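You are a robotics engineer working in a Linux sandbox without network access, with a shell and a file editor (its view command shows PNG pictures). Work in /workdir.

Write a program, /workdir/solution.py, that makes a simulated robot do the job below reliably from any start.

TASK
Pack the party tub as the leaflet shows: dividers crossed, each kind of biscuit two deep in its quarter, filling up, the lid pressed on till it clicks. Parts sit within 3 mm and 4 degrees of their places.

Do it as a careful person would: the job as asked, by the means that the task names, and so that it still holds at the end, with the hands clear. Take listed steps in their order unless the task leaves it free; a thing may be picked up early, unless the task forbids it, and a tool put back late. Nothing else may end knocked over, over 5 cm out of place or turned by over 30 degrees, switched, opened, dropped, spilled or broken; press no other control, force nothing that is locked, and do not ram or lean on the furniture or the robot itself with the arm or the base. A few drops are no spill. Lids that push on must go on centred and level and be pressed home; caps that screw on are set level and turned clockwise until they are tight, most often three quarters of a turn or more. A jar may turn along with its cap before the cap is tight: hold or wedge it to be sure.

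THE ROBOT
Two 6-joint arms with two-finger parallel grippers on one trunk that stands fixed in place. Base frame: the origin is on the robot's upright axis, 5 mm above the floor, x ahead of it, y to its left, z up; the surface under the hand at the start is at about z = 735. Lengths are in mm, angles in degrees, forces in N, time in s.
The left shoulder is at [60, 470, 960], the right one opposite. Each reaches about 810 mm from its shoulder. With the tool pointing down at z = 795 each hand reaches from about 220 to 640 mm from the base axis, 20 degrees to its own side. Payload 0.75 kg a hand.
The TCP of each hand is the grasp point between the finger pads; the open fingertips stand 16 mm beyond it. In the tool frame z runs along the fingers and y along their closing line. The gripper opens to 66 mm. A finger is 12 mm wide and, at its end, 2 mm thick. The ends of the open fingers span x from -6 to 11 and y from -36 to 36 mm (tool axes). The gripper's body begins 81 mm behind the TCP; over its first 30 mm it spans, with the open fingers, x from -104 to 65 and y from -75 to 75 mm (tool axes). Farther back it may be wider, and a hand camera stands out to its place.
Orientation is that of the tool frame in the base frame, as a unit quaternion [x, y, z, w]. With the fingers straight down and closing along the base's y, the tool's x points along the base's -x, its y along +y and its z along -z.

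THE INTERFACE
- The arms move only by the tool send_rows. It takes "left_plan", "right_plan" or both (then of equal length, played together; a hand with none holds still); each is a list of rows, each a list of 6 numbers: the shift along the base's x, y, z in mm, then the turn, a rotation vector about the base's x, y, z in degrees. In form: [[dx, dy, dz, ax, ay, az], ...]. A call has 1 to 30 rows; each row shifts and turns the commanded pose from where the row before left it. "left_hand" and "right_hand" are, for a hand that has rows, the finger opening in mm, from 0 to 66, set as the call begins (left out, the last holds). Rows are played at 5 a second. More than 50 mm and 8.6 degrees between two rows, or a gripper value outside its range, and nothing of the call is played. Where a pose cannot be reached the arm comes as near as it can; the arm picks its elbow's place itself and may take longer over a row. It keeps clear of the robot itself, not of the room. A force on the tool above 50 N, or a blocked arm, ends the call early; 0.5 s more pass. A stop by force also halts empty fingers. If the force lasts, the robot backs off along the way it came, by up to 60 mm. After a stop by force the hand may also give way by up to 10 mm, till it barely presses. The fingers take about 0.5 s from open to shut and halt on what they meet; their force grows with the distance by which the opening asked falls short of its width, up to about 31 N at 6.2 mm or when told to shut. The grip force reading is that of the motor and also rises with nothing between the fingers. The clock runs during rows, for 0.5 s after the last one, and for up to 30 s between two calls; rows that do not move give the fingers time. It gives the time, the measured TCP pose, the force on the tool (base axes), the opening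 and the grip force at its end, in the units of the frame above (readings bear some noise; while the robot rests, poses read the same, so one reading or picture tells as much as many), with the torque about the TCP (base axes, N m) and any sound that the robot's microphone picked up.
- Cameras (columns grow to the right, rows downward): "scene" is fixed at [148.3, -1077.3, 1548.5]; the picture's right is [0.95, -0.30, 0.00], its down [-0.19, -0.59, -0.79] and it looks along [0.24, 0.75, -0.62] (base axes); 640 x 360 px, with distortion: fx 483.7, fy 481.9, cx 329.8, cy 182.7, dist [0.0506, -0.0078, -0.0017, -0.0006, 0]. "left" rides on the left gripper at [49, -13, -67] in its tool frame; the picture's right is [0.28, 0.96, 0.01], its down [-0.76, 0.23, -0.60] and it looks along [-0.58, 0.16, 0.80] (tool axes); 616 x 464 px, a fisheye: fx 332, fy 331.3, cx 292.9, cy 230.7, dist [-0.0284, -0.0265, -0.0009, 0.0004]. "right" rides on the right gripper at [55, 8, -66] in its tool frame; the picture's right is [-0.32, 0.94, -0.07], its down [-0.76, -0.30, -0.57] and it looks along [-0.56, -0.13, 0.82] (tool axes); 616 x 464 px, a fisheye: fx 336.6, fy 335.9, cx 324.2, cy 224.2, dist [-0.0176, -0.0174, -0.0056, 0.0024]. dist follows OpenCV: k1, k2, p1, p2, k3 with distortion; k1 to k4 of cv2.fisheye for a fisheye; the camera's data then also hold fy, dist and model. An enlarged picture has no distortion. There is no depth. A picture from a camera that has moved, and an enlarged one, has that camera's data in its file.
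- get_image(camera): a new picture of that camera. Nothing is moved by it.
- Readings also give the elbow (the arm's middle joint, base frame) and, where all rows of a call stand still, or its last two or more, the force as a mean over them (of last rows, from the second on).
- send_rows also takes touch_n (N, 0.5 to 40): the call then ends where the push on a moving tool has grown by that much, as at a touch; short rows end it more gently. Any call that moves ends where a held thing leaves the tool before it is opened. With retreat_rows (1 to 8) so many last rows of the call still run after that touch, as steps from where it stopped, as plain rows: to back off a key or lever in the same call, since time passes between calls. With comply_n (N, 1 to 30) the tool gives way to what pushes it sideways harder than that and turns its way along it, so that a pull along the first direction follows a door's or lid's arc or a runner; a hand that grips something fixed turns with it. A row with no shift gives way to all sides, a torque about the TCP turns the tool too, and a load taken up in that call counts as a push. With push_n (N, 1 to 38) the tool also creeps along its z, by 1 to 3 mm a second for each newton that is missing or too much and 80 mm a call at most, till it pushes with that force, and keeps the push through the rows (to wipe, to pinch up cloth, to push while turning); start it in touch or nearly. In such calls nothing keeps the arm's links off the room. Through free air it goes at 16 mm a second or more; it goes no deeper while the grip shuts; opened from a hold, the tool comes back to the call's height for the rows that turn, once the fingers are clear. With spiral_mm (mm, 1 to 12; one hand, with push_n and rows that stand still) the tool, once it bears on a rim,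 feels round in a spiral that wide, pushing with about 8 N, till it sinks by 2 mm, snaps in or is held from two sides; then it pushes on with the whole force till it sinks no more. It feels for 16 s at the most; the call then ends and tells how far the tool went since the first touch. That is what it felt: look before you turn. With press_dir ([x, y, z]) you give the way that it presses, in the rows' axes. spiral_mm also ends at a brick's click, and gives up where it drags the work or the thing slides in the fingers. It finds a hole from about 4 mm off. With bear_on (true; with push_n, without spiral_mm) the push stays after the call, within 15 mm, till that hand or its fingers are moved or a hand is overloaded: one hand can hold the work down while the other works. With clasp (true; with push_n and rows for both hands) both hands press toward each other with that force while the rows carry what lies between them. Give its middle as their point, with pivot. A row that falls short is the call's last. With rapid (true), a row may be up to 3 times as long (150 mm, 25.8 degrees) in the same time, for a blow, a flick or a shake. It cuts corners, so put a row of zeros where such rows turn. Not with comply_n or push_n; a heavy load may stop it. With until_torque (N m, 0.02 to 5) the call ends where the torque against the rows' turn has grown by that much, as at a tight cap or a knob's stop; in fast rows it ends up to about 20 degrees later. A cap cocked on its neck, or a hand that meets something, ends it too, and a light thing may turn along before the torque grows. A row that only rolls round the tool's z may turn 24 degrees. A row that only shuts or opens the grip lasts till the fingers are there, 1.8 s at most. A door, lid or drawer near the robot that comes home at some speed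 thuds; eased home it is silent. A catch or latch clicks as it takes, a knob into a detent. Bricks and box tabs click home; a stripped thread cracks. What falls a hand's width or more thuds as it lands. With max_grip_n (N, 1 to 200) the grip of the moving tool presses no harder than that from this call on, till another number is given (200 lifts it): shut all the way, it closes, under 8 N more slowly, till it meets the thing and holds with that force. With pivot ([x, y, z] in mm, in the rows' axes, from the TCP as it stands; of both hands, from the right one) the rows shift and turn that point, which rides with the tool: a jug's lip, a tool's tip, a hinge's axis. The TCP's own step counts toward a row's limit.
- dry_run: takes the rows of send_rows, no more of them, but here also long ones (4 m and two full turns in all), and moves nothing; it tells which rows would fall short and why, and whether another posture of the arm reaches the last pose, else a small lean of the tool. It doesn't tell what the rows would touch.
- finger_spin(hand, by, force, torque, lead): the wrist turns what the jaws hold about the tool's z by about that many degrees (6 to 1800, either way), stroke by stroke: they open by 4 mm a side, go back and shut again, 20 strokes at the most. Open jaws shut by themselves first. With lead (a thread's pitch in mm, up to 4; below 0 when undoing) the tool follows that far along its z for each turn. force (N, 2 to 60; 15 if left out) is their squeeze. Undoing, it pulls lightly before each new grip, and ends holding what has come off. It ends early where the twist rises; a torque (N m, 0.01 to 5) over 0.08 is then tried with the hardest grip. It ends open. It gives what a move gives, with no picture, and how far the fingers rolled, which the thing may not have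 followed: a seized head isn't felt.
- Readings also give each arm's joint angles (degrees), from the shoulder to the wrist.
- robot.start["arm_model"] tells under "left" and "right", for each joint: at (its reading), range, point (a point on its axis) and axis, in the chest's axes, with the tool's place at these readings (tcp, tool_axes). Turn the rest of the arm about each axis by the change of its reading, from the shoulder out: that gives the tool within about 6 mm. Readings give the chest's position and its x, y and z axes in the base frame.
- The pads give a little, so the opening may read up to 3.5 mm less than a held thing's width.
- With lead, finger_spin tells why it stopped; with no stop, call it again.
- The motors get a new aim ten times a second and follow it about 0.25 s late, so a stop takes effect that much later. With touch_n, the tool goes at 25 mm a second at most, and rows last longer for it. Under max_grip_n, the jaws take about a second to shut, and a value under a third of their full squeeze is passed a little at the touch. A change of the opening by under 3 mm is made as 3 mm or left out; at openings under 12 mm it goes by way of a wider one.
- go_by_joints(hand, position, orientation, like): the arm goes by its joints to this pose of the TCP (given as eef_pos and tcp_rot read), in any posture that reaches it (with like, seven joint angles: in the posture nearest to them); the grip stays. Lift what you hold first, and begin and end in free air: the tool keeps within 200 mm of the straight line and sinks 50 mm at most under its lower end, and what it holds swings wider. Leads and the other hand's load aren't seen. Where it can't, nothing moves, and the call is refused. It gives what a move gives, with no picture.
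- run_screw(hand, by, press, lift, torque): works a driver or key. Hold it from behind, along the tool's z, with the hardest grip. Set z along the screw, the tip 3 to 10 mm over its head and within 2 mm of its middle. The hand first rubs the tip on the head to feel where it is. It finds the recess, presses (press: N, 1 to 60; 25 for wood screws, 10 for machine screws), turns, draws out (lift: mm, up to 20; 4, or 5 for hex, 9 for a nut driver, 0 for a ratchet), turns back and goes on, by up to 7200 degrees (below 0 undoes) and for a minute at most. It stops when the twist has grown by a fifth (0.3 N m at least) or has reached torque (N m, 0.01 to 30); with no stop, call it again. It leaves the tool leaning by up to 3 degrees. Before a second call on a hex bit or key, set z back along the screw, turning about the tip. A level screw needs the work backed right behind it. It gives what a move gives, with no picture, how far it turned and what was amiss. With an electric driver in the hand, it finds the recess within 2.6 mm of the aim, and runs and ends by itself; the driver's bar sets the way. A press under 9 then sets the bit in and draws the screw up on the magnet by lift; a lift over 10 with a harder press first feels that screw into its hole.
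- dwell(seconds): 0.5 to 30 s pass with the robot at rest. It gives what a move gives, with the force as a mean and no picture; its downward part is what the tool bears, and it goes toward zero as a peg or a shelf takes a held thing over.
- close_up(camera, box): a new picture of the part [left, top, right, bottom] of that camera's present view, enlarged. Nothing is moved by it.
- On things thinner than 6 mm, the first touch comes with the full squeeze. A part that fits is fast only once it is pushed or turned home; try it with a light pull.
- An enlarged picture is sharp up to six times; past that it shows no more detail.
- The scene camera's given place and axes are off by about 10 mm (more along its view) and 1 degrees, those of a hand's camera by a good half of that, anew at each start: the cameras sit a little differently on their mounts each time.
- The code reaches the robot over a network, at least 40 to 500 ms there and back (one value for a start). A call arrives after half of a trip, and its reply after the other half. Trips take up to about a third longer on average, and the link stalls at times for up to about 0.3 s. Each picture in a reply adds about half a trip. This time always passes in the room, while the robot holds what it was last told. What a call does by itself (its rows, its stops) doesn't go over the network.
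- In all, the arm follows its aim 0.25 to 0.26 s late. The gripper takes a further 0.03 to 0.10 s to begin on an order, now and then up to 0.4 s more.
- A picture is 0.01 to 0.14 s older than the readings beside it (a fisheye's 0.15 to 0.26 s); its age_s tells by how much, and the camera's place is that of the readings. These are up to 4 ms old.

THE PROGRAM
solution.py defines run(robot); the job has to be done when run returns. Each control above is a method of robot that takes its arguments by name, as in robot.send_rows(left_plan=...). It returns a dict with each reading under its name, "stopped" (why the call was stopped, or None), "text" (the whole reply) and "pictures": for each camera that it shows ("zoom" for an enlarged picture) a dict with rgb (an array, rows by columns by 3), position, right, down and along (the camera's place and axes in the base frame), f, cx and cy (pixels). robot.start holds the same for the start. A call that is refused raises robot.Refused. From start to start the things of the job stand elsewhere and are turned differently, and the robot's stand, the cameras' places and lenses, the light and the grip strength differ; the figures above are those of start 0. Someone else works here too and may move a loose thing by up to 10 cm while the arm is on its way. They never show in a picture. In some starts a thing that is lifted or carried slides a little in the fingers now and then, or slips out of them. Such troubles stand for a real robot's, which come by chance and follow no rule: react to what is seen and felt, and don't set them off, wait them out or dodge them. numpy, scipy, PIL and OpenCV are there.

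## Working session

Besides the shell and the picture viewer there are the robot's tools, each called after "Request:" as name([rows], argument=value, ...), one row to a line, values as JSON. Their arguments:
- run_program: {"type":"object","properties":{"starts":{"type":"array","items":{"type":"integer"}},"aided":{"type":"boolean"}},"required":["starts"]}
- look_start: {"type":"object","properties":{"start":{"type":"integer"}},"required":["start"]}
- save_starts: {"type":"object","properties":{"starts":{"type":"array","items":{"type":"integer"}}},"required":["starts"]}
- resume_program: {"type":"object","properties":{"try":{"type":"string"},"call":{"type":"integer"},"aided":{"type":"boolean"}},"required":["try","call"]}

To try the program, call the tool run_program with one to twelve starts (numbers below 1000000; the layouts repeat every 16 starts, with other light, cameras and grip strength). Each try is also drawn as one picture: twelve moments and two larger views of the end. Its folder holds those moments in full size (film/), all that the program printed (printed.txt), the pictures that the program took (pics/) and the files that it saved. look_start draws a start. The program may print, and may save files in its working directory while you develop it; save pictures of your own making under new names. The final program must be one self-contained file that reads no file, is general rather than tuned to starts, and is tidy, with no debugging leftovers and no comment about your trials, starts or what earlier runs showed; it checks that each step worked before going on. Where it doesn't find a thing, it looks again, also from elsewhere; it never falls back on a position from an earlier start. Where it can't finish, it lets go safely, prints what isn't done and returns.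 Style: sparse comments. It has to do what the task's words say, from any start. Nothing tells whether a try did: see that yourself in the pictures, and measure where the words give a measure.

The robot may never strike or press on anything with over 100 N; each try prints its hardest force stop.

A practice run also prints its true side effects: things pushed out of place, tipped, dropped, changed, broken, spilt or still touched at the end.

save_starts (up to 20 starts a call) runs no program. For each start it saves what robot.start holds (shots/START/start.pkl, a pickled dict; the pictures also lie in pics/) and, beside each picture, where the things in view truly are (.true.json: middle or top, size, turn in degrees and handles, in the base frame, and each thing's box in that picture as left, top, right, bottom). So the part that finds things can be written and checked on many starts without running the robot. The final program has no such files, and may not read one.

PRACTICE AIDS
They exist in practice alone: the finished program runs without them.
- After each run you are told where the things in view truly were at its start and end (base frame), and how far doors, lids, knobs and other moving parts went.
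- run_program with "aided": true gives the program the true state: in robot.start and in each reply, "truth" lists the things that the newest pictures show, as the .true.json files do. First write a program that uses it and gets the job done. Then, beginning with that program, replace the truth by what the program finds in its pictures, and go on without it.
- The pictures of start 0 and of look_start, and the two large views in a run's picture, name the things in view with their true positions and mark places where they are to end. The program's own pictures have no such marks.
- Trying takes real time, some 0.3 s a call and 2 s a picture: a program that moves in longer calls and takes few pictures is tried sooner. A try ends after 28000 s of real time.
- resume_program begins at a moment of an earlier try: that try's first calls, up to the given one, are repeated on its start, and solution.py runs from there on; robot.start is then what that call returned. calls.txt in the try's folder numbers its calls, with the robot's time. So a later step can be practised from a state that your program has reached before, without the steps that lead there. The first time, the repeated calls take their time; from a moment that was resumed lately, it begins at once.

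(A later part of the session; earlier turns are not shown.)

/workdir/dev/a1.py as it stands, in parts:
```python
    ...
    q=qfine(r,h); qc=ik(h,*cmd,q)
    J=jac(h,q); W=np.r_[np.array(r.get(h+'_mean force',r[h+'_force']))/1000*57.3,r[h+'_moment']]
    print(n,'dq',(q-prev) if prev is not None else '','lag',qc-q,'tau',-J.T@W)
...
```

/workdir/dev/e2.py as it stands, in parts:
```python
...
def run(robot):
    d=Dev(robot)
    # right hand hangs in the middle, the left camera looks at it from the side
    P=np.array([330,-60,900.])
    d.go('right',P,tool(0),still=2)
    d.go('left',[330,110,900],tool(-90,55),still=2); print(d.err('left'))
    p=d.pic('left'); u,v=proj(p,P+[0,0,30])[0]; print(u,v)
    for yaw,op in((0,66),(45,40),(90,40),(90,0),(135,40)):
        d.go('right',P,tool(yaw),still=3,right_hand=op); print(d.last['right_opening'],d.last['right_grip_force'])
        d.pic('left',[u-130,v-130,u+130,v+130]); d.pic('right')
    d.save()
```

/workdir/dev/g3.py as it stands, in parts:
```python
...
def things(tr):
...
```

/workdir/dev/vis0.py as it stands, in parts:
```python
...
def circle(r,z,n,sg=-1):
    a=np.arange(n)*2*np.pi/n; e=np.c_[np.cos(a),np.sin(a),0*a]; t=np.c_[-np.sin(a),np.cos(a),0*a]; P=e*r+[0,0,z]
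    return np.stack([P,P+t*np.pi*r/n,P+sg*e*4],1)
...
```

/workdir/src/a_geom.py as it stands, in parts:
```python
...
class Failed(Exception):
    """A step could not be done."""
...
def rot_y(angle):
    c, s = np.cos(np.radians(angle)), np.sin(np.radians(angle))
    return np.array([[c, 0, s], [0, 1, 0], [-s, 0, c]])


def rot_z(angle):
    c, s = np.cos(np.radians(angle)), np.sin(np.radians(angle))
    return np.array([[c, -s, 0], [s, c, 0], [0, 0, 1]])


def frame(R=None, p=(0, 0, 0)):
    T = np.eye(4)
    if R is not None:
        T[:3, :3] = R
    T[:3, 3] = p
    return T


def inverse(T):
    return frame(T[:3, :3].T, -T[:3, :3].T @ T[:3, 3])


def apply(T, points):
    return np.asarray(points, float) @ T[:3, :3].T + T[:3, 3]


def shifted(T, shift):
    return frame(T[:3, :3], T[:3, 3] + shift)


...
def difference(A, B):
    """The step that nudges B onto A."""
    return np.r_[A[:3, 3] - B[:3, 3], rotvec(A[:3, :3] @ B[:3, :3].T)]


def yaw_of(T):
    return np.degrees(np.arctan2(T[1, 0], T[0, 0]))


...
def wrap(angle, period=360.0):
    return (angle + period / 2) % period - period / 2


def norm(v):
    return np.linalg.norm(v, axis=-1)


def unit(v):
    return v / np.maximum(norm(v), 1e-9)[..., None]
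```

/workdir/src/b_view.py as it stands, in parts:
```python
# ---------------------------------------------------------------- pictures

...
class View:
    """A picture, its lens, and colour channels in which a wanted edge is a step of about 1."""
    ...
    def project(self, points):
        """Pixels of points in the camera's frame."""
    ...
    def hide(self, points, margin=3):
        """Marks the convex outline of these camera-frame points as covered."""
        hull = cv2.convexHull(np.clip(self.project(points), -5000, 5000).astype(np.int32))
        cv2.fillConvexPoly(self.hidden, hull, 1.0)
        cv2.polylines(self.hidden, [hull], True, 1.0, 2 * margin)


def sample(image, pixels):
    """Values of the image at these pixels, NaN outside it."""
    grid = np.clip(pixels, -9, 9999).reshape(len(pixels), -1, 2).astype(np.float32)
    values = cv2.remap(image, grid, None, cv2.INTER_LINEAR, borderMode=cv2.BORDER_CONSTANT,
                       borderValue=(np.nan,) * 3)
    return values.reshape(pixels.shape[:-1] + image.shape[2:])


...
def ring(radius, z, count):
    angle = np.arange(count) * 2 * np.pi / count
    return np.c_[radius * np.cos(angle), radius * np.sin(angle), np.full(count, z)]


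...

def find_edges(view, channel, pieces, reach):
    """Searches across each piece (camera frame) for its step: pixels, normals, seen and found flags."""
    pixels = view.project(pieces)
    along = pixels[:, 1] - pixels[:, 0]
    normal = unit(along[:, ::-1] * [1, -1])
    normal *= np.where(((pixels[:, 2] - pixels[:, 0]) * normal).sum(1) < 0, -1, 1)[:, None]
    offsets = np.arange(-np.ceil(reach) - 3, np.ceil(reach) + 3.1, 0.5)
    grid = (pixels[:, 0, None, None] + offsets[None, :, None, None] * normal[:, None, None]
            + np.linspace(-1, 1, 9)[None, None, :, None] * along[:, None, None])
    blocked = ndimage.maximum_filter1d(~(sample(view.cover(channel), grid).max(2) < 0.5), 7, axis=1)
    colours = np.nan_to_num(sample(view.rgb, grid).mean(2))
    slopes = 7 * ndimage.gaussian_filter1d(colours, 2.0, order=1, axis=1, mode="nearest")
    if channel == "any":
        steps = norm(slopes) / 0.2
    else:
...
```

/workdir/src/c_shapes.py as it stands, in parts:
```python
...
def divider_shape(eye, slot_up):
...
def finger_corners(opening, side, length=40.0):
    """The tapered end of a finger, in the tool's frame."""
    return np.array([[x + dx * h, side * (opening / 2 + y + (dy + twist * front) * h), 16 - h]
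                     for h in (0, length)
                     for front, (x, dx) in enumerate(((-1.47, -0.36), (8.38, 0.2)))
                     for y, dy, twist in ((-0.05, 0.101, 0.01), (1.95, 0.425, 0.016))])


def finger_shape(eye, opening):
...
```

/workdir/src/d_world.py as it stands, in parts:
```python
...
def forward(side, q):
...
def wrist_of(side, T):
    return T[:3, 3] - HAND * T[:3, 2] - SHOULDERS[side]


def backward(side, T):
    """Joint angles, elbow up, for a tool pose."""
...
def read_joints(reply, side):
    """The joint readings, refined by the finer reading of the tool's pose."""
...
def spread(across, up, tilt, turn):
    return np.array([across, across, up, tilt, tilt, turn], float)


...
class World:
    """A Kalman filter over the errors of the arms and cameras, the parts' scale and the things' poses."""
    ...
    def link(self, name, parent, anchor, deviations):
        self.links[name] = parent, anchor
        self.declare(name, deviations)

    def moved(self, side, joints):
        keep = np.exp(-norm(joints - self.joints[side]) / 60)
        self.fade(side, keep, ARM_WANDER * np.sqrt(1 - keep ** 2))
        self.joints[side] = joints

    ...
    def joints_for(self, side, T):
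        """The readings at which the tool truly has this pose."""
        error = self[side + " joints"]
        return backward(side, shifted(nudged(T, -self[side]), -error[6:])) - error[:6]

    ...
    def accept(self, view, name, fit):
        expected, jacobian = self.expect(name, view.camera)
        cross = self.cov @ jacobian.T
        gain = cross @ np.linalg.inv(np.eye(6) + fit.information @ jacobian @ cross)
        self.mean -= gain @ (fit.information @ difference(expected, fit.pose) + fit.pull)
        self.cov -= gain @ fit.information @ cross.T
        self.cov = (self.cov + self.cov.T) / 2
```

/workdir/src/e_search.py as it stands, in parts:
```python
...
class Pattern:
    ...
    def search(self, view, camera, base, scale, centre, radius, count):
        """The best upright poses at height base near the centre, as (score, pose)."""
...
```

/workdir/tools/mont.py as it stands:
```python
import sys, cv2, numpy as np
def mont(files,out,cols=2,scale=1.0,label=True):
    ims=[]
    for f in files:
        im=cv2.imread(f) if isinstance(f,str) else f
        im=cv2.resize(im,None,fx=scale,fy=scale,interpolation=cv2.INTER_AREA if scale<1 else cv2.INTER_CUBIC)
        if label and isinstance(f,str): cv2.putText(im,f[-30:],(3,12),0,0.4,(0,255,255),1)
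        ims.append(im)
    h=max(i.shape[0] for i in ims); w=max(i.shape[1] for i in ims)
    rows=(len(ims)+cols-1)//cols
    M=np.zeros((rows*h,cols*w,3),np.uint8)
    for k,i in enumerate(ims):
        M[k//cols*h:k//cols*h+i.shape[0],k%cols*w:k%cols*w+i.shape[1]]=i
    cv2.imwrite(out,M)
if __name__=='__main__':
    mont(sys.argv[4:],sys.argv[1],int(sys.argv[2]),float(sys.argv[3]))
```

```bash
cd /workdir && cat > src/f_arm.py <<'E'
# ---------------------------------------------------------------- moving an arm

REACH = 588.0
FINGERTIP = np.array([3.4, 0.0, 16.0])


def pointing(heading, pitch=0.0):
    """The tool pointing down with its camera looking along the heading, the fingers pitched that way."""
    return rot_z(heading) @ rot_y(-pitch) @ np.diag([-1.0, 1.0, -1.0])


def tips_at(R, point):
    return frame(R, point - R @ FINGERTIP)


class Arm:
    """Friction makes each joint trail its command by some slack, so the command leads by as much."""

    def __init__(self, robot, world, side):
        self.robot, self.world, self.side = robot, world, side
        self.reply = robot.start
        self.lead = np.zeros(6)
        self.friction = np.array([0.12, 1.1, 0.34, 0.14, 0.26, 0.17])

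    @property
    def joints(self):
        return self.world.joints[self.side]

    @property
    def pose(self):
        return self.world.pose(self.side)

    @property
    def opening(self):
        return self.reply[self.side + "_opening"]

    def bearing(self, point):
        x, y = (point - SHOULDERS[self.side])[:2]
        return np.degrees(np.arctan2(y, x))

    def reaches(self, T):
        q = self.world.joints_for(self.side, T)
        wrist = wrist_of(self.side, forward(self.side, q))
        return (130 < norm(wrist[:2]) and norm(wrist) < REACH
                and abs(q[3]) < 70 and 6 < q[4] < 120 and abs(q[5]) < 165)

    def slack(self, q):
        load = 1 + 0.67 * (norm(wrist_of(self.side, forward(self.side, q))[:2]) / 500 - 1)
        return self.friction * [1, load, 1, 1, 1, 1]

    def send(self, rows, opening=None, **options):
        options[self.side + "_plan"] = np.round(rows, 4).tolist()
        if opening is not None:
            options[self.side + "_hand"] = float(np.clip(opening, 0, 66))
        self.reply = self.robot.send_rows(**options)
        for side in SHOULDERS:
            self.world.moved(side, read_joints(self.reply, side))
        return self.reply

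    def follow(self, path, **options):
        """Plays joint waypoints. Returns why the move was stopped, if it was."""
        q, lead, run = self.joints, self.lead, np.zeros(6)
        commands = [forward(self.side, q + lead)]
        for target in path:
            moving = abs(target - q) > 0.025
            step = (target - q) * moving
            run = np.where(run * step < 0, step, run + step)
            lead = np.where(moving, np.sign(step) * self.slack(target), lead)
            q = q + step
            commands.append(forward(self.side, q + lead))
        rows = []
        for a, b in zip(commands, commands[1:]):
            row = difference(b, a)
            parts = int(max(norm(row[:3]) / 48, norm(row[3:]) / 8.3)) + 1
            rows += [row / parts] * parts
        rows += [np.zeros(6)] * 2
        for i in range(0, len(rows), 30):
            if self.send(rows[i:i + 30], **options)["stopped"]:
                self.lead = np.zeros(6)
                return self.reply["stopped"]
        slack, short = self.slack(self.joints), q - self.joints
        dragged = (run - short) * np.sign(run) > 0.03
        self.lead = np.where(dragged, np.sign(run) * slack, np.clip(lead + short, -slack, slack))
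        return None

    def glide(self, *poses, step=30.0, **options):
        """Moves along straight lines through these poses."""
        path = [self.joints]
        for T in poses:
            start, goal = path[-1], self.world.joints_for(self.side, T)
            A, B = forward(self.side, start), forward(self.side, goal)
            turn = max(norm(difference(B, A)[3:]), abs(goal[5] - start[5]) / 1.5)
            count = int(max(norm(B[:3, 3] - A[:3, 3]) / step, turn / 7.5)) + 1
            for t in np.arange(1, count + 1) / count:
                q = backward(self.side, frame(unit(((1 - t) * A + t * B)[:3, :3].T).T, ((1 - t) * A + t * B)[:3, 3]))
                path.append(np.r_[q[:5], (1 - t) * start[5] + t * goal[5]])
        return self.follow(path[1:], **options)

    def miss(self, T, lever=40.0, upright=0.5):
        """How far the tool is from a pose, in mm, counting turns at the end of a lever."""
        error = difference(T, self.pose)
        return norm(np.r_[error[:2], upright * error[2], lever * np.radians(error[3:])])

    def go(self, *poses, within=None, lever=40.0, upright=0.5, **options):
        """Glides through the poses and, if asked, corrects until it is near enough to the last one."""
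        stopped = self.glide(*poses, **options)
        for _ in range(8):
            if stopped or within is None or self.miss(poses[-1], lever, upright) < within:
                break
            stopped = self.glide(poses[-1])
        if stopped:
            raise Failed(f"the {self.side} arm was stopped: {stopped}")

    def grip(self, opening, force=None):
        options = {} if force is None else {"max_grip_n": force}
        self.send(np.zeros((4, 6)), opening, **options)
        return self.opening
E
cat > src/g_eyes.py <<'E'
# ---------------------------------------------------------------- finding and following things

class Thing:
    def __init__(self, shape, pattern, level, symmetry, radius, height):
        self.shape, self.pattern, self.level, self.symmetry = shape, pattern, level, symmetry
        self.bounds = np.r_[ring(radius, 0, 16), ring(radius, height, 16)]


TUB = Thing(tub_shape, TUB_PATTERN, 0.0, 90, 105, TUB_HEIGHT)
LID = Thing(lid_shape, LID_PATTERN, BOARD_TOP, 90, 105, LID_RIM)
LOWER = Thing(lambda eye: divider_shape(eye, True), DIVIDER_PATTERN, BOARD_TOP, 180, 90, DIVIDER_HEIGHT)
UPPER = Thing(lambda eye: divider_shape(eye, False), DIVIDER_PATTERN, BOARD_TOP, 180, 90, DIVIDER_HEIGHT)
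BISCUIT = Thing(biscuit_shape, BISCUIT_PATTERN, TRAY_FLOOR, 1, 50, BISCUIT_HEIGHT)


class Eyes:
    """Takes pictures and feeds what they show to the filter."""

    def __init__(self, robot, world, arms):
        self.robot, self.world, self.arms = robot, world, arms
        self.things = {}
        self.lenses = {camera: View(picture, camera) for camera, picture in robot.start["pictures"].items()}

    def calibrate(self, side, view):
        """Finds where a hand's camera truly sits from the outline of the fingers."""
        def shape(eye):
            return finger_shape(eye, self.arms[side].opening)

        T = self.world.pose(side, view.camera)
        pieces = apply(T, shape(inverse(T)[:3, 3])[0][1])
        inward = 3 * edge_normals(view.project(pieces))
        shifts = np.array(list(itertools.product(range(-20, 21), range(-20, 21), range(-21, 22, 3))), float)
        pixels = view.project(pieces[:, 0] + shifts[:, None])
        light = np.minimum(view.channels["light"], 1.2)
        score = np.nansum(sample(light, pixels - inward) - sample(light, pixels + inward), 1)
        fit = self.world.fit(view, side, shape, shifted(T, shifts[score.argmax()]), 2.5)
        if fit.share > 0.7:
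            self.world.accept(view, side, fit)
        return fit.share > 0.7

    def take(self, camera, points=None):
        """A new picture, enlarged round these points of the base frame where that helps."""
        lens, picture = self.lenses[camera], None
        if points is not None:
            pixels = lens.project(apply(inverse(self.world.pose(lens.camera)), points))
            low, high = np.clip(pixels.min(0), 0, lens.size), np.clip(pixels.max(0), 0, lens.size)
            if 20 < (high - low).min() and (high - low).max() < 430:
                box = [int(v) for v in np.r_[low, high]]
                picture = self.robot.close_up(camera=camera, box=box)["pictures"]["zoom"]
        if picture is None:
            picture = self.robot.get_image(camera=camera)["pictures"][camera]
        return View(picture, camera)

    def look(self, camera, *names):
        """A picture of the named things, or the whole view, with the robot masked."""
        points = [apply(self.world.pose(name), self.things[name].bounds * self.world.scale) for name in names]
        return self.mask(self.take(camera, np.concatenate(points) if points else None))

    def mask(self, view):
        for side, arm in self.arms.items():
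            T = self.world.pose(side, view.camera)
            for finger in (-1, 1):
                taper = np.concatenate([finger_corners(arm.opening, finger, length) for length in (15, 30, 45, 60)])
                knuckle = [[x, finger * (arm.opening / 2 + y), z]
                           for half, inner, outer, z in ((16, 4, 18, -22), (20, 4, 32, -29), (24, 6, 34, -44))
                           for x in (-half, half) for y in (inner, outer)]
                for part in (apply(T, taper), apply(T, knuckle)):
                    if part[:, 2].min() > 5:
                        view.hide(part)
        black = ((view.channels["light"] < 0.5) & (view.channels["colour"] < 0.45)).astype(np.float32)
        view.hidden += cv2.dilate(cv2.erode(black, np.ones((7, 7), np.uint8)), np.ones((11, 11), np.uint8))
        return view

    def candidates(self, view, thing, centre, radius, count):
        world = self.world
        base = world.pose("table")[2, 3] + thing.level * world.scale
        return thing.pattern.search(view, world.pose(view.camera), base, world.scale, centre, radius, count)

    def stand(self, name, thing, T):
        """Enters a thing as standing upright at about this place."""
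        local = inverse(self.world.pose("table")) @ T
        anchor = frame(rot_z(yaw_of(local)), [*local[:2, 3], thing.level * self.world.scale])
        self.things[name] = thing
        self.world.link(name, "table", anchor, spread(25, 0.1, 0.1, 10) if thing is TUB else spread(25, 0.5, 0.4, 10))

    def trial(self, view, thing, T, reach=7.0):
        """Fits a thing near this pose without any change to what is known."""
        self.stand("trial", thing, T)
        del self.things["trial"]
        return self.world.fit(view, "trial", thing.shape, reach=reach)

    def adopt(self, view, name, thing, T, fit):
        self.stand(name, thing, T)
        self.world.accept(view, name, fit)

    def track(self, view, name, share=0.6, count=16, start=None, reach=None):
        """Refines a thing that is about where it is thought to be."""
        if start is not None:
            start = inverse(self.world.pose(view.camera)) @ start
            start[:3, 3] /= self.world.scale
        fit = self.world.fit(view, name, self.things[name].shape, start, reach)
        good = fit.share >= share and fit.count >= count and fit.surprise < 5
        if good:
            self.world.accept(view, name, fit)
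        return good
E
python3 - <<'E'
s=open('/workdir/src/b_view.py').read()
s=s.replace('''def find_edges(''','''def edge_normals(pixels):
    normal = unit((pixels[:, 1] - pixels[:, 0])[:, ::-1] * [1, -1])
    return normal * np.where(((pixels[:, 2] - pixels[:, 0]) * normal).sum(1) < 0, -1, 1)[:, None]


def find_edges(''')
s=s.replace('''    along = pixels[:, 1] - pixels[:, 0]
    normal = unit(along[:, ::-1] * [1, -1])
    normal *= np.where(((pixels[:, 2] - pixels[:, 0]) * normal).sum(1) < 0, -1, 1)[:, None]
''','''    along, normal = pixels[:, 1] - pixels[:, 0], edge_normals(pixels)
''')
open('/workdir/src/b_view.py','w').write(s)
E
cat > dev/trace.py <<'E'

# ======== development tracing (never part of the final file)
import pickle, os, time, traceback
np.set_printoptions(precision=1, suppress=True, linewidth=200, floatmode='fixed')
LOG=[]; TXT=open('trace.txt','w'); CALLS=[0]; TRUTH={}
def say(*a): print(f'[{CALLS[0]}]',*a,file=TXT,flush=True)
class Spy:
    def __init__(s,r):
        s._r=r; s.start=r.start; s.Refused=r.Refused; LOG.append(('start',{},r.start)); TRUTH['now']=TRUTH['start']=r.start.get('truth')
    def __getattr__(s,n):
        def f(**k):
            r=getattr(s._r,n)(**k); CALLS[0]+=1
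            q=dict(r)
            if q.get('pictures'): q['pictures']={c:{a:(cv2.imencode('.png',b)[1] if a=='rgb' else b) for a,b in p.items()} for c,p in r['pictures'].items()}
            LOG.append((n,k,q))
            if r.get('truth'): TRUTH['now']=r['truth']
            if r.get('stopped'): say('STOPPED',r['stopped'])
            for a in r:
                if 'sound' in a or 'hear' in a: say('SOUND',a,r[a])
            return r
        return f
VIEWS=[]
_v0=View.__init__
def _v(s,p,c):
    _v0(s,p,c); s.call=CALLS[0]; s.im=np.ascontiguousarray(np.clip(s.rgb[...,::-1]*200,0,255).astype(np.uint8)); VIEWS.append((s.call,c,s.im)); cv2.putText(s.im,f'{s.call}',(5,s.im.shape[0]-8),0,.8,(0,255,255),2)
View.__init__=_v
def _dots(im,uv,col,r=1):
    for u in np.reshape(uv,(-1,2)):
        if abs(u).max()<3000: cv2.circle(im,tuple(int(round(a*8)) for a in u),int(r*8),col,-1,cv2.LINE_AA,3)
_f0=World.fit
def _f(s,view,name,shape,start=None,reach=None):
    f=_f0(s,view,name,shape,start,reach)
    say(f'   fit {view.camera[:5]} {name} n{f.count}/{f.seen.sum()} share {f.share:.2f} surprise {f.surprise:.1f}')
    if name!='trial': uv=view.project(apply(f.pose,f.points)); _dots(view.im,uv[f.seen],(0,0,255)); _dots(view.im,uv[f.matched],(255,0,255))
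    return f
World.fit=_f
_a0=World.accept
def _a(s,view,name,f):
    h=view.camera.split()[0]; h=h if h in SHOULDERS else 'right'
    b=s.pose(name,h); _a0(s,view,name,f); uv=view.project(apply(f.pose,f.points)); _dots(view.im,uv[f.seen],(0,0,255)); _dots(view.im,uv[f.matched],(0,255,0))
    say(f'      accept {name}: change in {h} frame',difference(s.pose(name,h),b),f'k {s.scale:.3f}')
World.accept=_a
_g0=Arm.go
def _g(s,*p,**k):
    n=CALLS[0]; _g0(s,*p,**k)
    if k.get('within'): say(f'   go {s.side} calls {CALLS[0]-n} err',difference(s.pose,p[-1]),'F',s.reply.get(s.side+'_mean force'))
Arm.go=_g
_p0=Arm.grip
def _p(s,*a,**k):
    o=_p0(s,*a,**k); say('   grip',a,k,'->',o,s.reply[s.side+'_grip_force']); return o
Arm.grip=_p
_run=run
def run(robot):
    try: _run(Spy(robot))
    except Exception: traceback.print_exc(); say(traceback.format_exc())
    pickle.dump(LOG,open('log.pkl','wb'))
    pickle.dump([(n,c,cv2.imencode('.jpg',im,[1,92])[1]) for n,c,im in VIEWS],open('views.pkl','wb'))
E
cat > dev/m1.py <<'E'
def thing(name,k=0,when='start'): return [t for t in TRUTH[when] if t['name']==name][k]
def tell(*names):
    for t in TRUTH['now']:
        if any(n in t['name'] for n in names): say('  TRUE',t['name'],t['centre'],t['yaw'],t['tilt'],t['foot_top_z'])
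def setup(robot):
    w=World(robot.start); arms={s:Arm(robot,w,s) for s in SHOULDERS}; E=Eyes(robot,w,arms)
    for s in arms: E.calibrate(s,E.lenses[s])
    return w,arms,E
def find(E,v,name,th,c,rad=45,T=None):
    for sc,C in E.candidates(v,th,np.array(c),rad,2):
        if T is not None: C=shifted(C,C[:3,0]*((T-C[:3,3])@C[:3,0]))
        C=frame(rot_z(wrap(yaw_of(C),th.symmetry)),C[:3,3])
        if name in E.things and E.track(v,name,start=C,reach=6): return
        f=E.trial(v,th,C,5 if T is not None else 8)
        if f.share>.55: E.adopt(v,name,th,C,f); return
    raise Failed(name)
def run(robot):
    w,arms,E=setup(robot); R=arms['right']; L=arms['left']
    tc=np.array(thing('party tub')['centre']); lc=np.array(thing('tub lid')['centre'])
    R.go(frame(pointing(0),tc+[-20,-30,190]),within=3); find(E,E.look('right'),'tub',TUB,tc)
    R.go(frame(pointing(0),(tc+lc)/2+[-20,0,200]),within=3); v=E.look('right'); find(E,v,'tub',TUB,tc); find(E,v,'lid',LID,lc)
    R.go(frame(pointing(70),tc+[0,0,120]),within=3); find(E,E.look('right','tub'),'tub',TUB,tc)
    lp=tc+[-170,200,110]
    T=frame(pointing(-50,40),lp)
    while not L.reaches(T): T=shifted(T,[0,10,0])
    L.go(T); tub=lambda: w.pose('tub')
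    for i,(name,th) in enumerate((('lower',LOWER),('upper',UPPER))):
        t=thing('tub divider',i); c=np.array(t['centre']); yaw=wrap(t['yaw'],180)
        R.go(frame(pointing(yaw+90),c+[0,-50,160]),within=3); v=E.look('right'); find(E,v,'lid',LID,lc)
        c=w.pose('lid')[:3,3]+rot_z(wrap(yaw_of(w.pose('lid'))-thing('tub lid')['yaw'],90))@(c-lc)
        find(E,v,name,th,c,15,c); E.track(E.look('right',name),name)
        k=w.scale
        grasp=lambda up: w.pose(name)@tips_at(pointing(0),np.array([22,0,DIVIDER_HEIGHT*k-13+up]))
        R.go(grasp(90),grasp(30),within=1.5,opening=20); E.track(E.look('right'),name,share=.5,count=10)
        R.go(grasp(22),within=1); R.go(grasp(0),within=.7,step=6); E.track(E.look('right'),name,share=.5,count=8)
        R.go(grasp(0),within=.7)
        R.grip(0); w.link(name,'right',w.pose(name,'right'),[.7,1,.7,2,1,1]); E.track(E.look('right'),name,share=.5,count=6); say('in hand',difference(w.pose(name,'right'),frame(pointing(0))))
        R.go(shifted(R.pose,[0,0,25]),step=6); R.go(shifted(R.pose,[0,0,60])); E.track(E.look('right'),name,share=.5,count=6); tell('divider')
        seat=lambda up: tub()@frame(rot_z(90-90*i),[0,0,TUB_FLOOR+up])@inverse(w.pose(name,'right'))
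        R.go(seat(100),within=2); v=E.look('right'); E.track(v,name,share=.5,count=6); E.track(v,'tub')
        R.go(seat(56),within=.8,lever=76); v=E.look('right'); E.track(v,name,share=.5,count=6); E.track(v,'tub',count=8); say('in hand',difference(w.pose(name,'right'),frame(pointing(0))))
        E.look('left','tub'); E.look('scene','tub'); tell('divider','party')
        for up in(50,42,34,26,18,10,3,0):
            R.go(seat(up),within=.8,lever=76,step=4,upright=.3)
            if up in(42,26,0): E.look('right'); tell('divider','party')
        R.grip(14); R.go(shifted(R.pose,[0,0,30]),step=8); R.go(shifted(R.pose,[0,0,80])); w.link(name,'tub',frame(rot_z(90-90*i),[0,0,TUB_FLOOR]),spread(1,3,2,1))
        v=E.look('right'); E.track(v,'tub'); E.track(v,name); say('seated',difference(w.pose(name,'tub'),np.eye(4))); tell('divider','party')
E
cat > tools/build.sh <<'E'
#!/bin/bash
# build.sh [extra files...]  -> solution.py
cd /workdir; python3 - "$@" <<'P'
import sys,glob
open('solution.py','w').write('\n\n'.join(open(f).read() for f in sorted(glob.glob('src/*.py'))+sys.argv[1:]))
P
python3 -m py_compile solution.py && wc -l solution.py
E
cat > tools/views.py <<'E'
# views.py run cols scale calls...   (no calls: list)
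import sys,pickle,cv2; sys.path.insert(0,'/workdir/tools')
from mont import mont
V=pickle.load(open(f'/workdir/runs/{sys.argv[1]}/views.pkl','rb'))
if len(sys.argv)<3: print(' '.join(f'{n}{c[0]}' for n,c,_ in V))
else: mont([cv2.imdecode(b,1) for a in sys.argv[4:] for n,c,b in V if n==int(a)],'/workdir/view/a.png',int(sys.argv[2]),float(sys.argv[3]))
E
chmod +x tools/build.sh; tools/build.sh dev/m1.py dev/trace.py
```

```text
897 solution.py
```

Request:
run_program(starts=[12], aided=true)

```text
start 12: the program ran to its end; ended at 232 s after 161 calls; force stops 0; side effects: none; picture: runs/010_start12/film.png
truly, at the start (base frame, mm): party tub middle [360.0, -156.0, 758.0], turned -89.0 degrees; tub divider middle [311.0, -524.0, 760.0], turned 169.0 degrees; tub divider middle [300.0, -581.0, 760.0], turned 169.0 degrees; chocolate biscuit middle [341.0, 194.0, 744.0], turned 145.0 degrees; chocolate biscuit middle [344.0, 134.0, 744.0], turned 177.0 degrees; pandan biscuit middle [404.0, 207.0, 744.0], turned -132.0 degrees; pandan biscuit middle [422.0, 56.0, 744.0], turned 56.0 degrees; strawberry biscuit middle [338.0, 75.0, 744.0], turned -72.0 degrees; strawberry biscuit middle [330.0, 9.0, 744.0], turned -158.0 degrees; butter biscuit middle [412.0, 120.0, 744.0], turned 60.0 degrees; butter biscuit middle [418.0, -15.0, 744.0], turned -55.0 degrees; tub lid middle [336.0, -399.0, 759.0], turned 87.0 degrees; biscuit tray middle [376.0, 99.0, 738.0], turned -93.0 degrees; lower bearing block middle [504.0, 265.0, 743.0], turned -71.0 degrees; lower bearing block middle [473.0, 314.0, 743.0], turned -60.0 degrees; middle bearing block middle [568.0, 205.0, 754.0], turned -100.0 degrees
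truly, at the end (base frame, mm): party tub middle [360.0, -157.0, 758.0], turned -89.0 degrees; tub divider middle [360.0, -156.0, 756.0], turned -89.0 degrees; tub divider middle [360.0, -157.0, 756.0], turned -179.0 degrees; chocolate biscuit middle [341.0, 194.0, 744.0], turned 145.0 degrees; chocolate biscuit middle [344.0, 134.0, 744.0], turned 177.0 degrees; pandan biscuit middle [404.0, 207.0, 744.0], turned -132.0 degrees; pandan biscuit middle [422.0, 56.0, 744.0], turned 56.0 degrees; strawberry biscuit middle [338.0, 75.0, 744.0], turned -72.0 degrees; strawberry biscuit middle [330.0, 9.0, 744.0], turned -158.0 degrees; butter biscuit middle [412.0, 120.0, 744.0], turned 60.0 degrees; butter biscuit middle [418.0, -15.0, 744.0], turned -55.0 degrees; tub lid middle [336.0, -399.0, 759.0], turned 87.0 degrees; biscuit tray middle [376.0, 99.0, 738.0], turned -93.0 degrees; lid board middle [325.0, -452.0, 744.0], turned -101.0 degrees; lower bearing block middle [504.0, 265.0, 743.0], turned -71.0 degrees; lower bearing block middle [473.0, 314.0, 743.0], turned -60.0 degrees
```

```bash
cd /workdir && cat runs/010_start12/printed.txt | tail; cut -c1-150 runs/010_start12/trace.txt | sed 's/  */ /g'; python3 tools/views.py 010_start12
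```

```text
[0] fit left left n35/38 share 0.92 surprise 1.0
[0] accept left: change in left frame [0.0 0.0 0.0 0.0 0.0 0.0] k 1.000
[0] fit right right n38/38 share 1.00 surprise 1.4
[0] accept right: change in right frame [0.0 0.0 0.0 0.0 0.0 0.0] k 1.000
[1] go right calls 1 err [-0.7 0.3 -1.8 -0.2 0.3 -0.2] F [11.13, 12.76, 0.55]
[2] fit right trial n55/58 share 0.95 surprise 1.6
[2] accept tub: change in right frame [ 5.8 5.2 -2.7 2.1 -1.6 0.4] k 1.018
[3] go right calls 1 err [ 1.0 -0.0 3.0 0.7 -0.1 0.1] F [11.05, 8.84, 1.0]
[4] fit right tub n21/26 share 0.81 surprise 1.3
[4] accept tub: change in right frame [ 0.3 -0.9 6.4 0.2 -0.0 -0.1] k 1.045
[4] fit right trial n67/68 share 0.99 surprise 0.6
[4] accept lid: change in right frame [-1.0 1.8 -0.8 0.1 -0.1 -3.1] k 1.043
[6] go right calls 2 err [-0.9 -0.6 -1.5 -0.4 0.4 -0.1] F [-1.04, -2.25, -6.99]
[7] fit right tub n59/59 share 1.00 surprise 1.3
[7] accept tub: change in right frame [-1.9 -0.9 -0.9 -0.1 0.1 0.0] k 1.043
[10] go right calls 2 err [ 2.3 -1.0 1.8 0.0 -0.6 0.3] F [0.84, -1.39, 6.75]
[11] fit right lid n44/48 share 0.92 surprise 1.7
[11] accept lid: change in right frame [ 5.4 2.2 1.8 0.3 0.2 -0.1] k 1.051
[11] fit right trial n48/54 share 0.89 surprise 1.6
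[11] accept lower: change in right frame [ 0.9 0.3 2.9 -0.1 -0.1 0.8] k 1.053
[12] fit right lower n46/54 share 0.85 surprise 3.0
[12] accept lower: change in right frame [-1.4 -0.2 2.6 0.1 0.1 0.0] k 1.065
[14] go right calls 2 err [-0.3 1.2 -1.0 -0.2 0.3 -0.3] F [11.87, -1.65, -5.19]
[15] fit right lower n22/39 share 0.56 surprise 1.5
[15] accept lower: change in right frame [-1.3 -1.8 -0.3 0.2 -0.1 0.2] k 1.062
[17] go right calls 2 err [-0.1 0.6 -0.8 0.2 0.0 0.3] F [-6.21, 1.29, 4.12]
[18] go right calls 1 err [ 0.1 -0.1 -0.5 0.0 0.1 -0.0] F [3.8, -0.27, 6.36]
[19] fit right lower n18/39 share 0.46 surprise 1.4
[21] go right calls 2 err [ 0.1 0.0 -0.5 0.1 0.1 -0.1] F [10.87, -2.42, -7.8]
[22] grip (0,) {} -> 2.1 24.4
[23] fit right lower n8/17 share 0.47 surprise 0.4
[23] in hand [25.5 -0.9 38.6 0.3 -0.1 0.3]
[26] fit right lower n8/17 share 0.47 surprise 0.6
[26] TRUE tub divider [309.0, -524.0, 844.0] 169.0 1 [825.0, 862.0]
[26] TRUE tub divider [300.0, -581.0, 760.0] 169.0 180 [742.0, 778.0]
[28] go right calls 2 err [ 0.5 0.7 0.0 0.1 -0.2 0.2] F [-10.06, -12.79, -0.81]
[29] fit right lower n0/17 share 0.00 surprise 0.0
[29] fit right tub n37/39 share 0.95 surprise 1.2
[29] accept tub: change in right frame [-1.1 -0.2 -0.6 0.2 -0.3 -0.1] k 1.061
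[38] go right calls 9 err [ 1.3 1.9 0.7 0.6 -0.2 -0.1] F [-7.84, -8.81, 0.26]
[39] fit right lower n2/17 share 0.12 surprise 1.7
[39] fit right tub n29/30 share 0.97 surprise 0.5
[39] accept tub: change in right frame [-0.0 0.3 -0.2 -0.0 -0.0 0.0] k 1.061
[39] in hand [25.5 -0.9 38.6 0.3 -0.1 0.3]
[41] TRUE party tub [360.0, -156.0, 758.0] -89.0 0 [734.0, 783.0]
[41] TRUE tub divider [360.0, -154.0, 811.0] -89.0 1 [792.0, 830.0]
[41] TRUE tub divider [300.0, -581.0, 760.0] 169.0 180 [742.0, 778.0]
[42] go right calls 1 err [ 0.3 0.0 1.8 0.1 -0.3 0.0] F [1.91, 1.91, 4.64]
[44] go right calls 2 err [ 0.5 0.1 -0.5 0.1 0.1 0.0] F [8.1, 10.24, -3.73]
[45] TRUE party tub [360.0, -156.0, 758.0] -89.0 0 [734.0, 783.0]
[45] TRUE tub divider [360.0, -156.0, 796.0] -89.0 1 [778.0, 814.0]
[45] TRUE tub divider [300.0, -581.0, 760.0] 169.0 180 [742.0, 778.0]
[50] go right calls 5 err [-0.4 -0.1 -2.0 -0.1 -0.0 0.1] F [10.33, 12.61, -5.54]
[54] go right calls 4 err [-0.2 -0.4 -0.8 0.1 0.4 0.0] F [9.66, 12.08, -7.6]
[55] TRUE party tub [359.0, -157.0, 758.0] -89.0 0 [734.0, 783.0]
[55] TRUE tub divider [359.0, -157.0, 780.0] -89.0 1 [761.0, 798.0]
[55] TRUE tub divider [300.0, -581.0, 760.0] 169.0 180 [742.0, 778.0]
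[64] go right calls 9 err [ 1.0 0.6 0.6 0.2 -0.4 0.2] F [11.38, 12.48, -6.22]
[70] go right calls 6 err [-0.2 -0.2 -0.8 -0.1 -0.0 0.0] F [9.37, 9.81, -5.69]
[78] go right calls 8 err [-0.6 0.1 0.1 0.2 0.2 -0.1] F [-8.08, -8.13, 3.8]
[86] go right calls 8 err [ 0.1 -0.4 1.1 -0.1 -0.1 0.1] F [-9.07, -9.73, 14.75]
[87] TRUE party tub [359.0, -158.0, 758.0] -89.0 0 [734.0, 783.0]
[87] TRUE tub divider [360.0, -157.0, 756.0] -89.0 0 [738.0, 774.0]
[87] TRUE tub divider [300.0, -581.0, 760.0] 169.0 180 [742.0, 778.0]
[88] grip (14,) {} -> 14.0 0.1
[91] fit right tub n37/39 share 0.95 surprise 1.2
[91] accept tub: change in right frame [ 1.1 0.3 -0.2 0.1 0.0 -0.1] k 1.059
[91] fit right lower n11/24 share 0.46 surprise 1.2
[91] seated [ 0.0 0.0 1.7 -0.0 -0.0 90.0]
[91] TRUE party tub [359.0, -158.0, 758.0] -89.0 0 [734.0, 783.0]
[91] TRUE tub divider [359.0, -157.0, 756.0] -89.0 0 [738.0, 774.0]
[91] TRUE tub divider [300.0, -581.0, 760.0] 169.0 180 [742.0, 778.0]
[93] go right calls 2 err [ 1.4 0.6 1.8 -0.0 -0.5 0.3] F [0.12, -1.46, 6.45]
[94] fit right lid n21/22 share 0.95 surprise 1.1
[94] accept lid: change in right frame [ 0.5 1.9 -0.8 0.0 0.1 0.0] k 1.057
[94] fit right trial n44/50 share 0.88 surprise 1.5
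[94] accept upper: change in right frame [ 1.2 -0.5 1.8 -0.0 0.2 -1.1] k 1.058
[95] fit right upper n46/50 share 0.92 surprise 3.2
[95] accept upper: change in right frame [-0.3 0.1 0.1 -0.1 0.1 -0.0] k 1.061
[97] go right calls 2 err [ 0.4 0.9 -0.7 0.1 -0.1 0.3] F [11.08, -3.46, -4.89]
[98] fit right upper n20/35 share 0.57 surprise 1.5
[98] accept upper: change in right frame [ 0.3 -1.8 -0.9 0.2 -0.1 0.0] k 1.060
[99] go right calls 1 err [-0.6 -0.4 0.9 -0.2 -0.1 -0.2] F [2.78, -0.69, 6.08]
[100] go right calls 1 err [ 0.3 0.5 -0.2 0.1 -0.2 0.4] F [3.52, -0.87, 6.3]
[101] fit right upper n17/35 share 0.49 surprise 1.2
[106] go right calls 5 err [-0.2 0.6 -0.3 0.1 0.1 -0.0] F [-2.75, 2.19, -6.5]
[107] grip (0,) {} -> 2.1 23.7
[108] fit right upper n9/13 share 0.69 surprise 0.3
[108] accept upper: change in right frame [ 0.1 0.1 0.0 -0.4 -0.1 0.1] k 1.060
[108] in hand [25.3 -0.4 38.9 -0.3 -0.2 -0.0]
[111] fit right upper n8/13 share 0.62 surprise 0.9
[111] accept upper: change in right frame [ 0.1 0.0 0.0 0.2 -0.0 0.0] k 1.060
[111] TRUE tub divider [359.0, -157.0, 756.0] -89.0 0 [738.0, 774.0]
[111] TRUE tub divider [300.0, -582.0, 843.0] 169.0 180 [824.0, 861.0]
[113] go right calls 2 err [ 0.8 0.7 -2.7 -0.3 -0.1 -0.1] F [-0.08, -0.87, -6.9]
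[114] fit right upper n3/13 share 0.23 surprise 0.4
[114] fit right tub n37/38 share 0.97 surprise 1.0
[114] accept tub: change in right frame [ 0.1 -1.1 -0.1 0.2 -0.1 -0.1] k 1.059
[123] go right calls 9 err [ 0.5 0.4 0.3 0.2 -0.1 0.2] F [-6.65, -6.23, 1.54]
[124] fit right upper n3/13 share 0.23 surprise 0.2
[124] fit right tub n25/25 share 1.00 surprise 0.8
[124] accept tub: change in right frame [-0.1 -0.2 -0.5 -0.1 0.0 0.0] k 1.058
[124] in hand [25.3 -0.4 38.9 -0.2 -0.2 -0.0]
[126] TRUE party tub [359.0, -158.0, 758.0] -89.0 0 [734.0, 783.0]
[126] TRUE tub divider [359.0, -157.0, 756.0] -89.0 0 [738.0, 774.0]
[126] TRUE tub divider [360.0, -156.0, 810.0] -179.0 180 [792.0, 828.0]
[127] go right calls 1 err [-0.5 0.2 -0.5 0.0 0.0 -0.1] F [-0.59, 0.02, 4.22]
[130] go right calls 3 err [-0.6 -0.2 0.2 0.0 0.2 0.3] F [-9.81, -8.61, 1.54]
[131] TRUE party tub [359.0, -158.0, 758.0] -89.0 0 [734.0, 783.0]
[131] TRUE tub divider [359.0, -157.0, 756.0] -89.0 0 [738.0, 774.0]
[131] TRUE tub divider [359.0, -157.0, 797.0] -179.0 180 [779.0, 815.0]
[140] go right calls 9 err [ 0.8 0.1 0.1 0.1 -0.3 0.0] F [-4.94, -5.8, 2.71]
[145] go right calls 5 err [-0.1 0.6 0.1 0.2 -0.0 -0.0] F [0.45, 0.11, -6.9]
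[146] TRUE party tub [359.0, -156.0, 758.0] -89.0 0 [734.0, 783.0]
[146] TRUE tub divider [360.0, -156.0, 756.0] -89.0 0 [738.0, 774.0]
[146] TRUE tub divider [360.0, -156.0, 781.0] -179.0 180 [763.0, 799.0]
[149] go right calls 3 err [ 0.7 -0.1 -0.7 -0.1 -0.1 -0.0] F [-8.59, -8.92, 3.96]
[152] go right calls 3 err [-0.3 0.1 -0.3 -0.0 -0.0 0.1] F [9.43, 9.94, -8.34]
[153] go right calls 1 err [ 0.0 -0.1 2.0 0.1 0.2 0.2] F [-0.64, -0.3, 4.72]
[156] go right calls 3 err [ 0.5 0.2 1.3 0.0 -0.1 0.3] F [-2.05, -3.28, 7.24]
[157] TRUE party tub [360.0, -157.0, 758.0] -89.0 0 [734.0, 783.0]
[157] TRUE tub divider [360.0, -156.0, 756.0] -89.0 0 [738.0, 774.0]
[157] TRUE tub divider [360.0, -156.0, 756.0] -179.0 180 [738.0, 774.0]
[158] grip (14,) {} -> 14.0 0.1
[161] fit right tub n37/38 share 0.97 surprise 0.9
[161] accept tub: change in right frame [-0.5 0.5 0.1 -0.1 -0.2 0.1] k 1.058
[161] fit right upper n11/18 share 0.61 surprise 0.3
[161] seated [0.0 0.0 1.7 0.0 0.0 0.0]
[161] TRUE party tub [360.0, -157.0, 758.0] -89.0 0 [734.0, 783.0]
[161] TRUE tub divider [360.0, -156.0, 756.0] -89.0 0 [738.0, 774.0]
[161] TRUE tub divider [360.0, -157.0, 756.0] -179.0 180 [738.0, 774.0]
0s 0r 0l 2r 4r 7r 11r 12r 15r 19r 23r 26r 29r 39r 40l 41s 45r 55r 87r 91r 94r 95r 98r 101r 108r 111r 114r 124r 125l 126s 131r 146r 157r 161r
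```

```bash
cd /workdir && python3 tools/views.py 010_start12 3 .8 15 26 39 40 41 91 124 126 161
```

```text
(no output)
```

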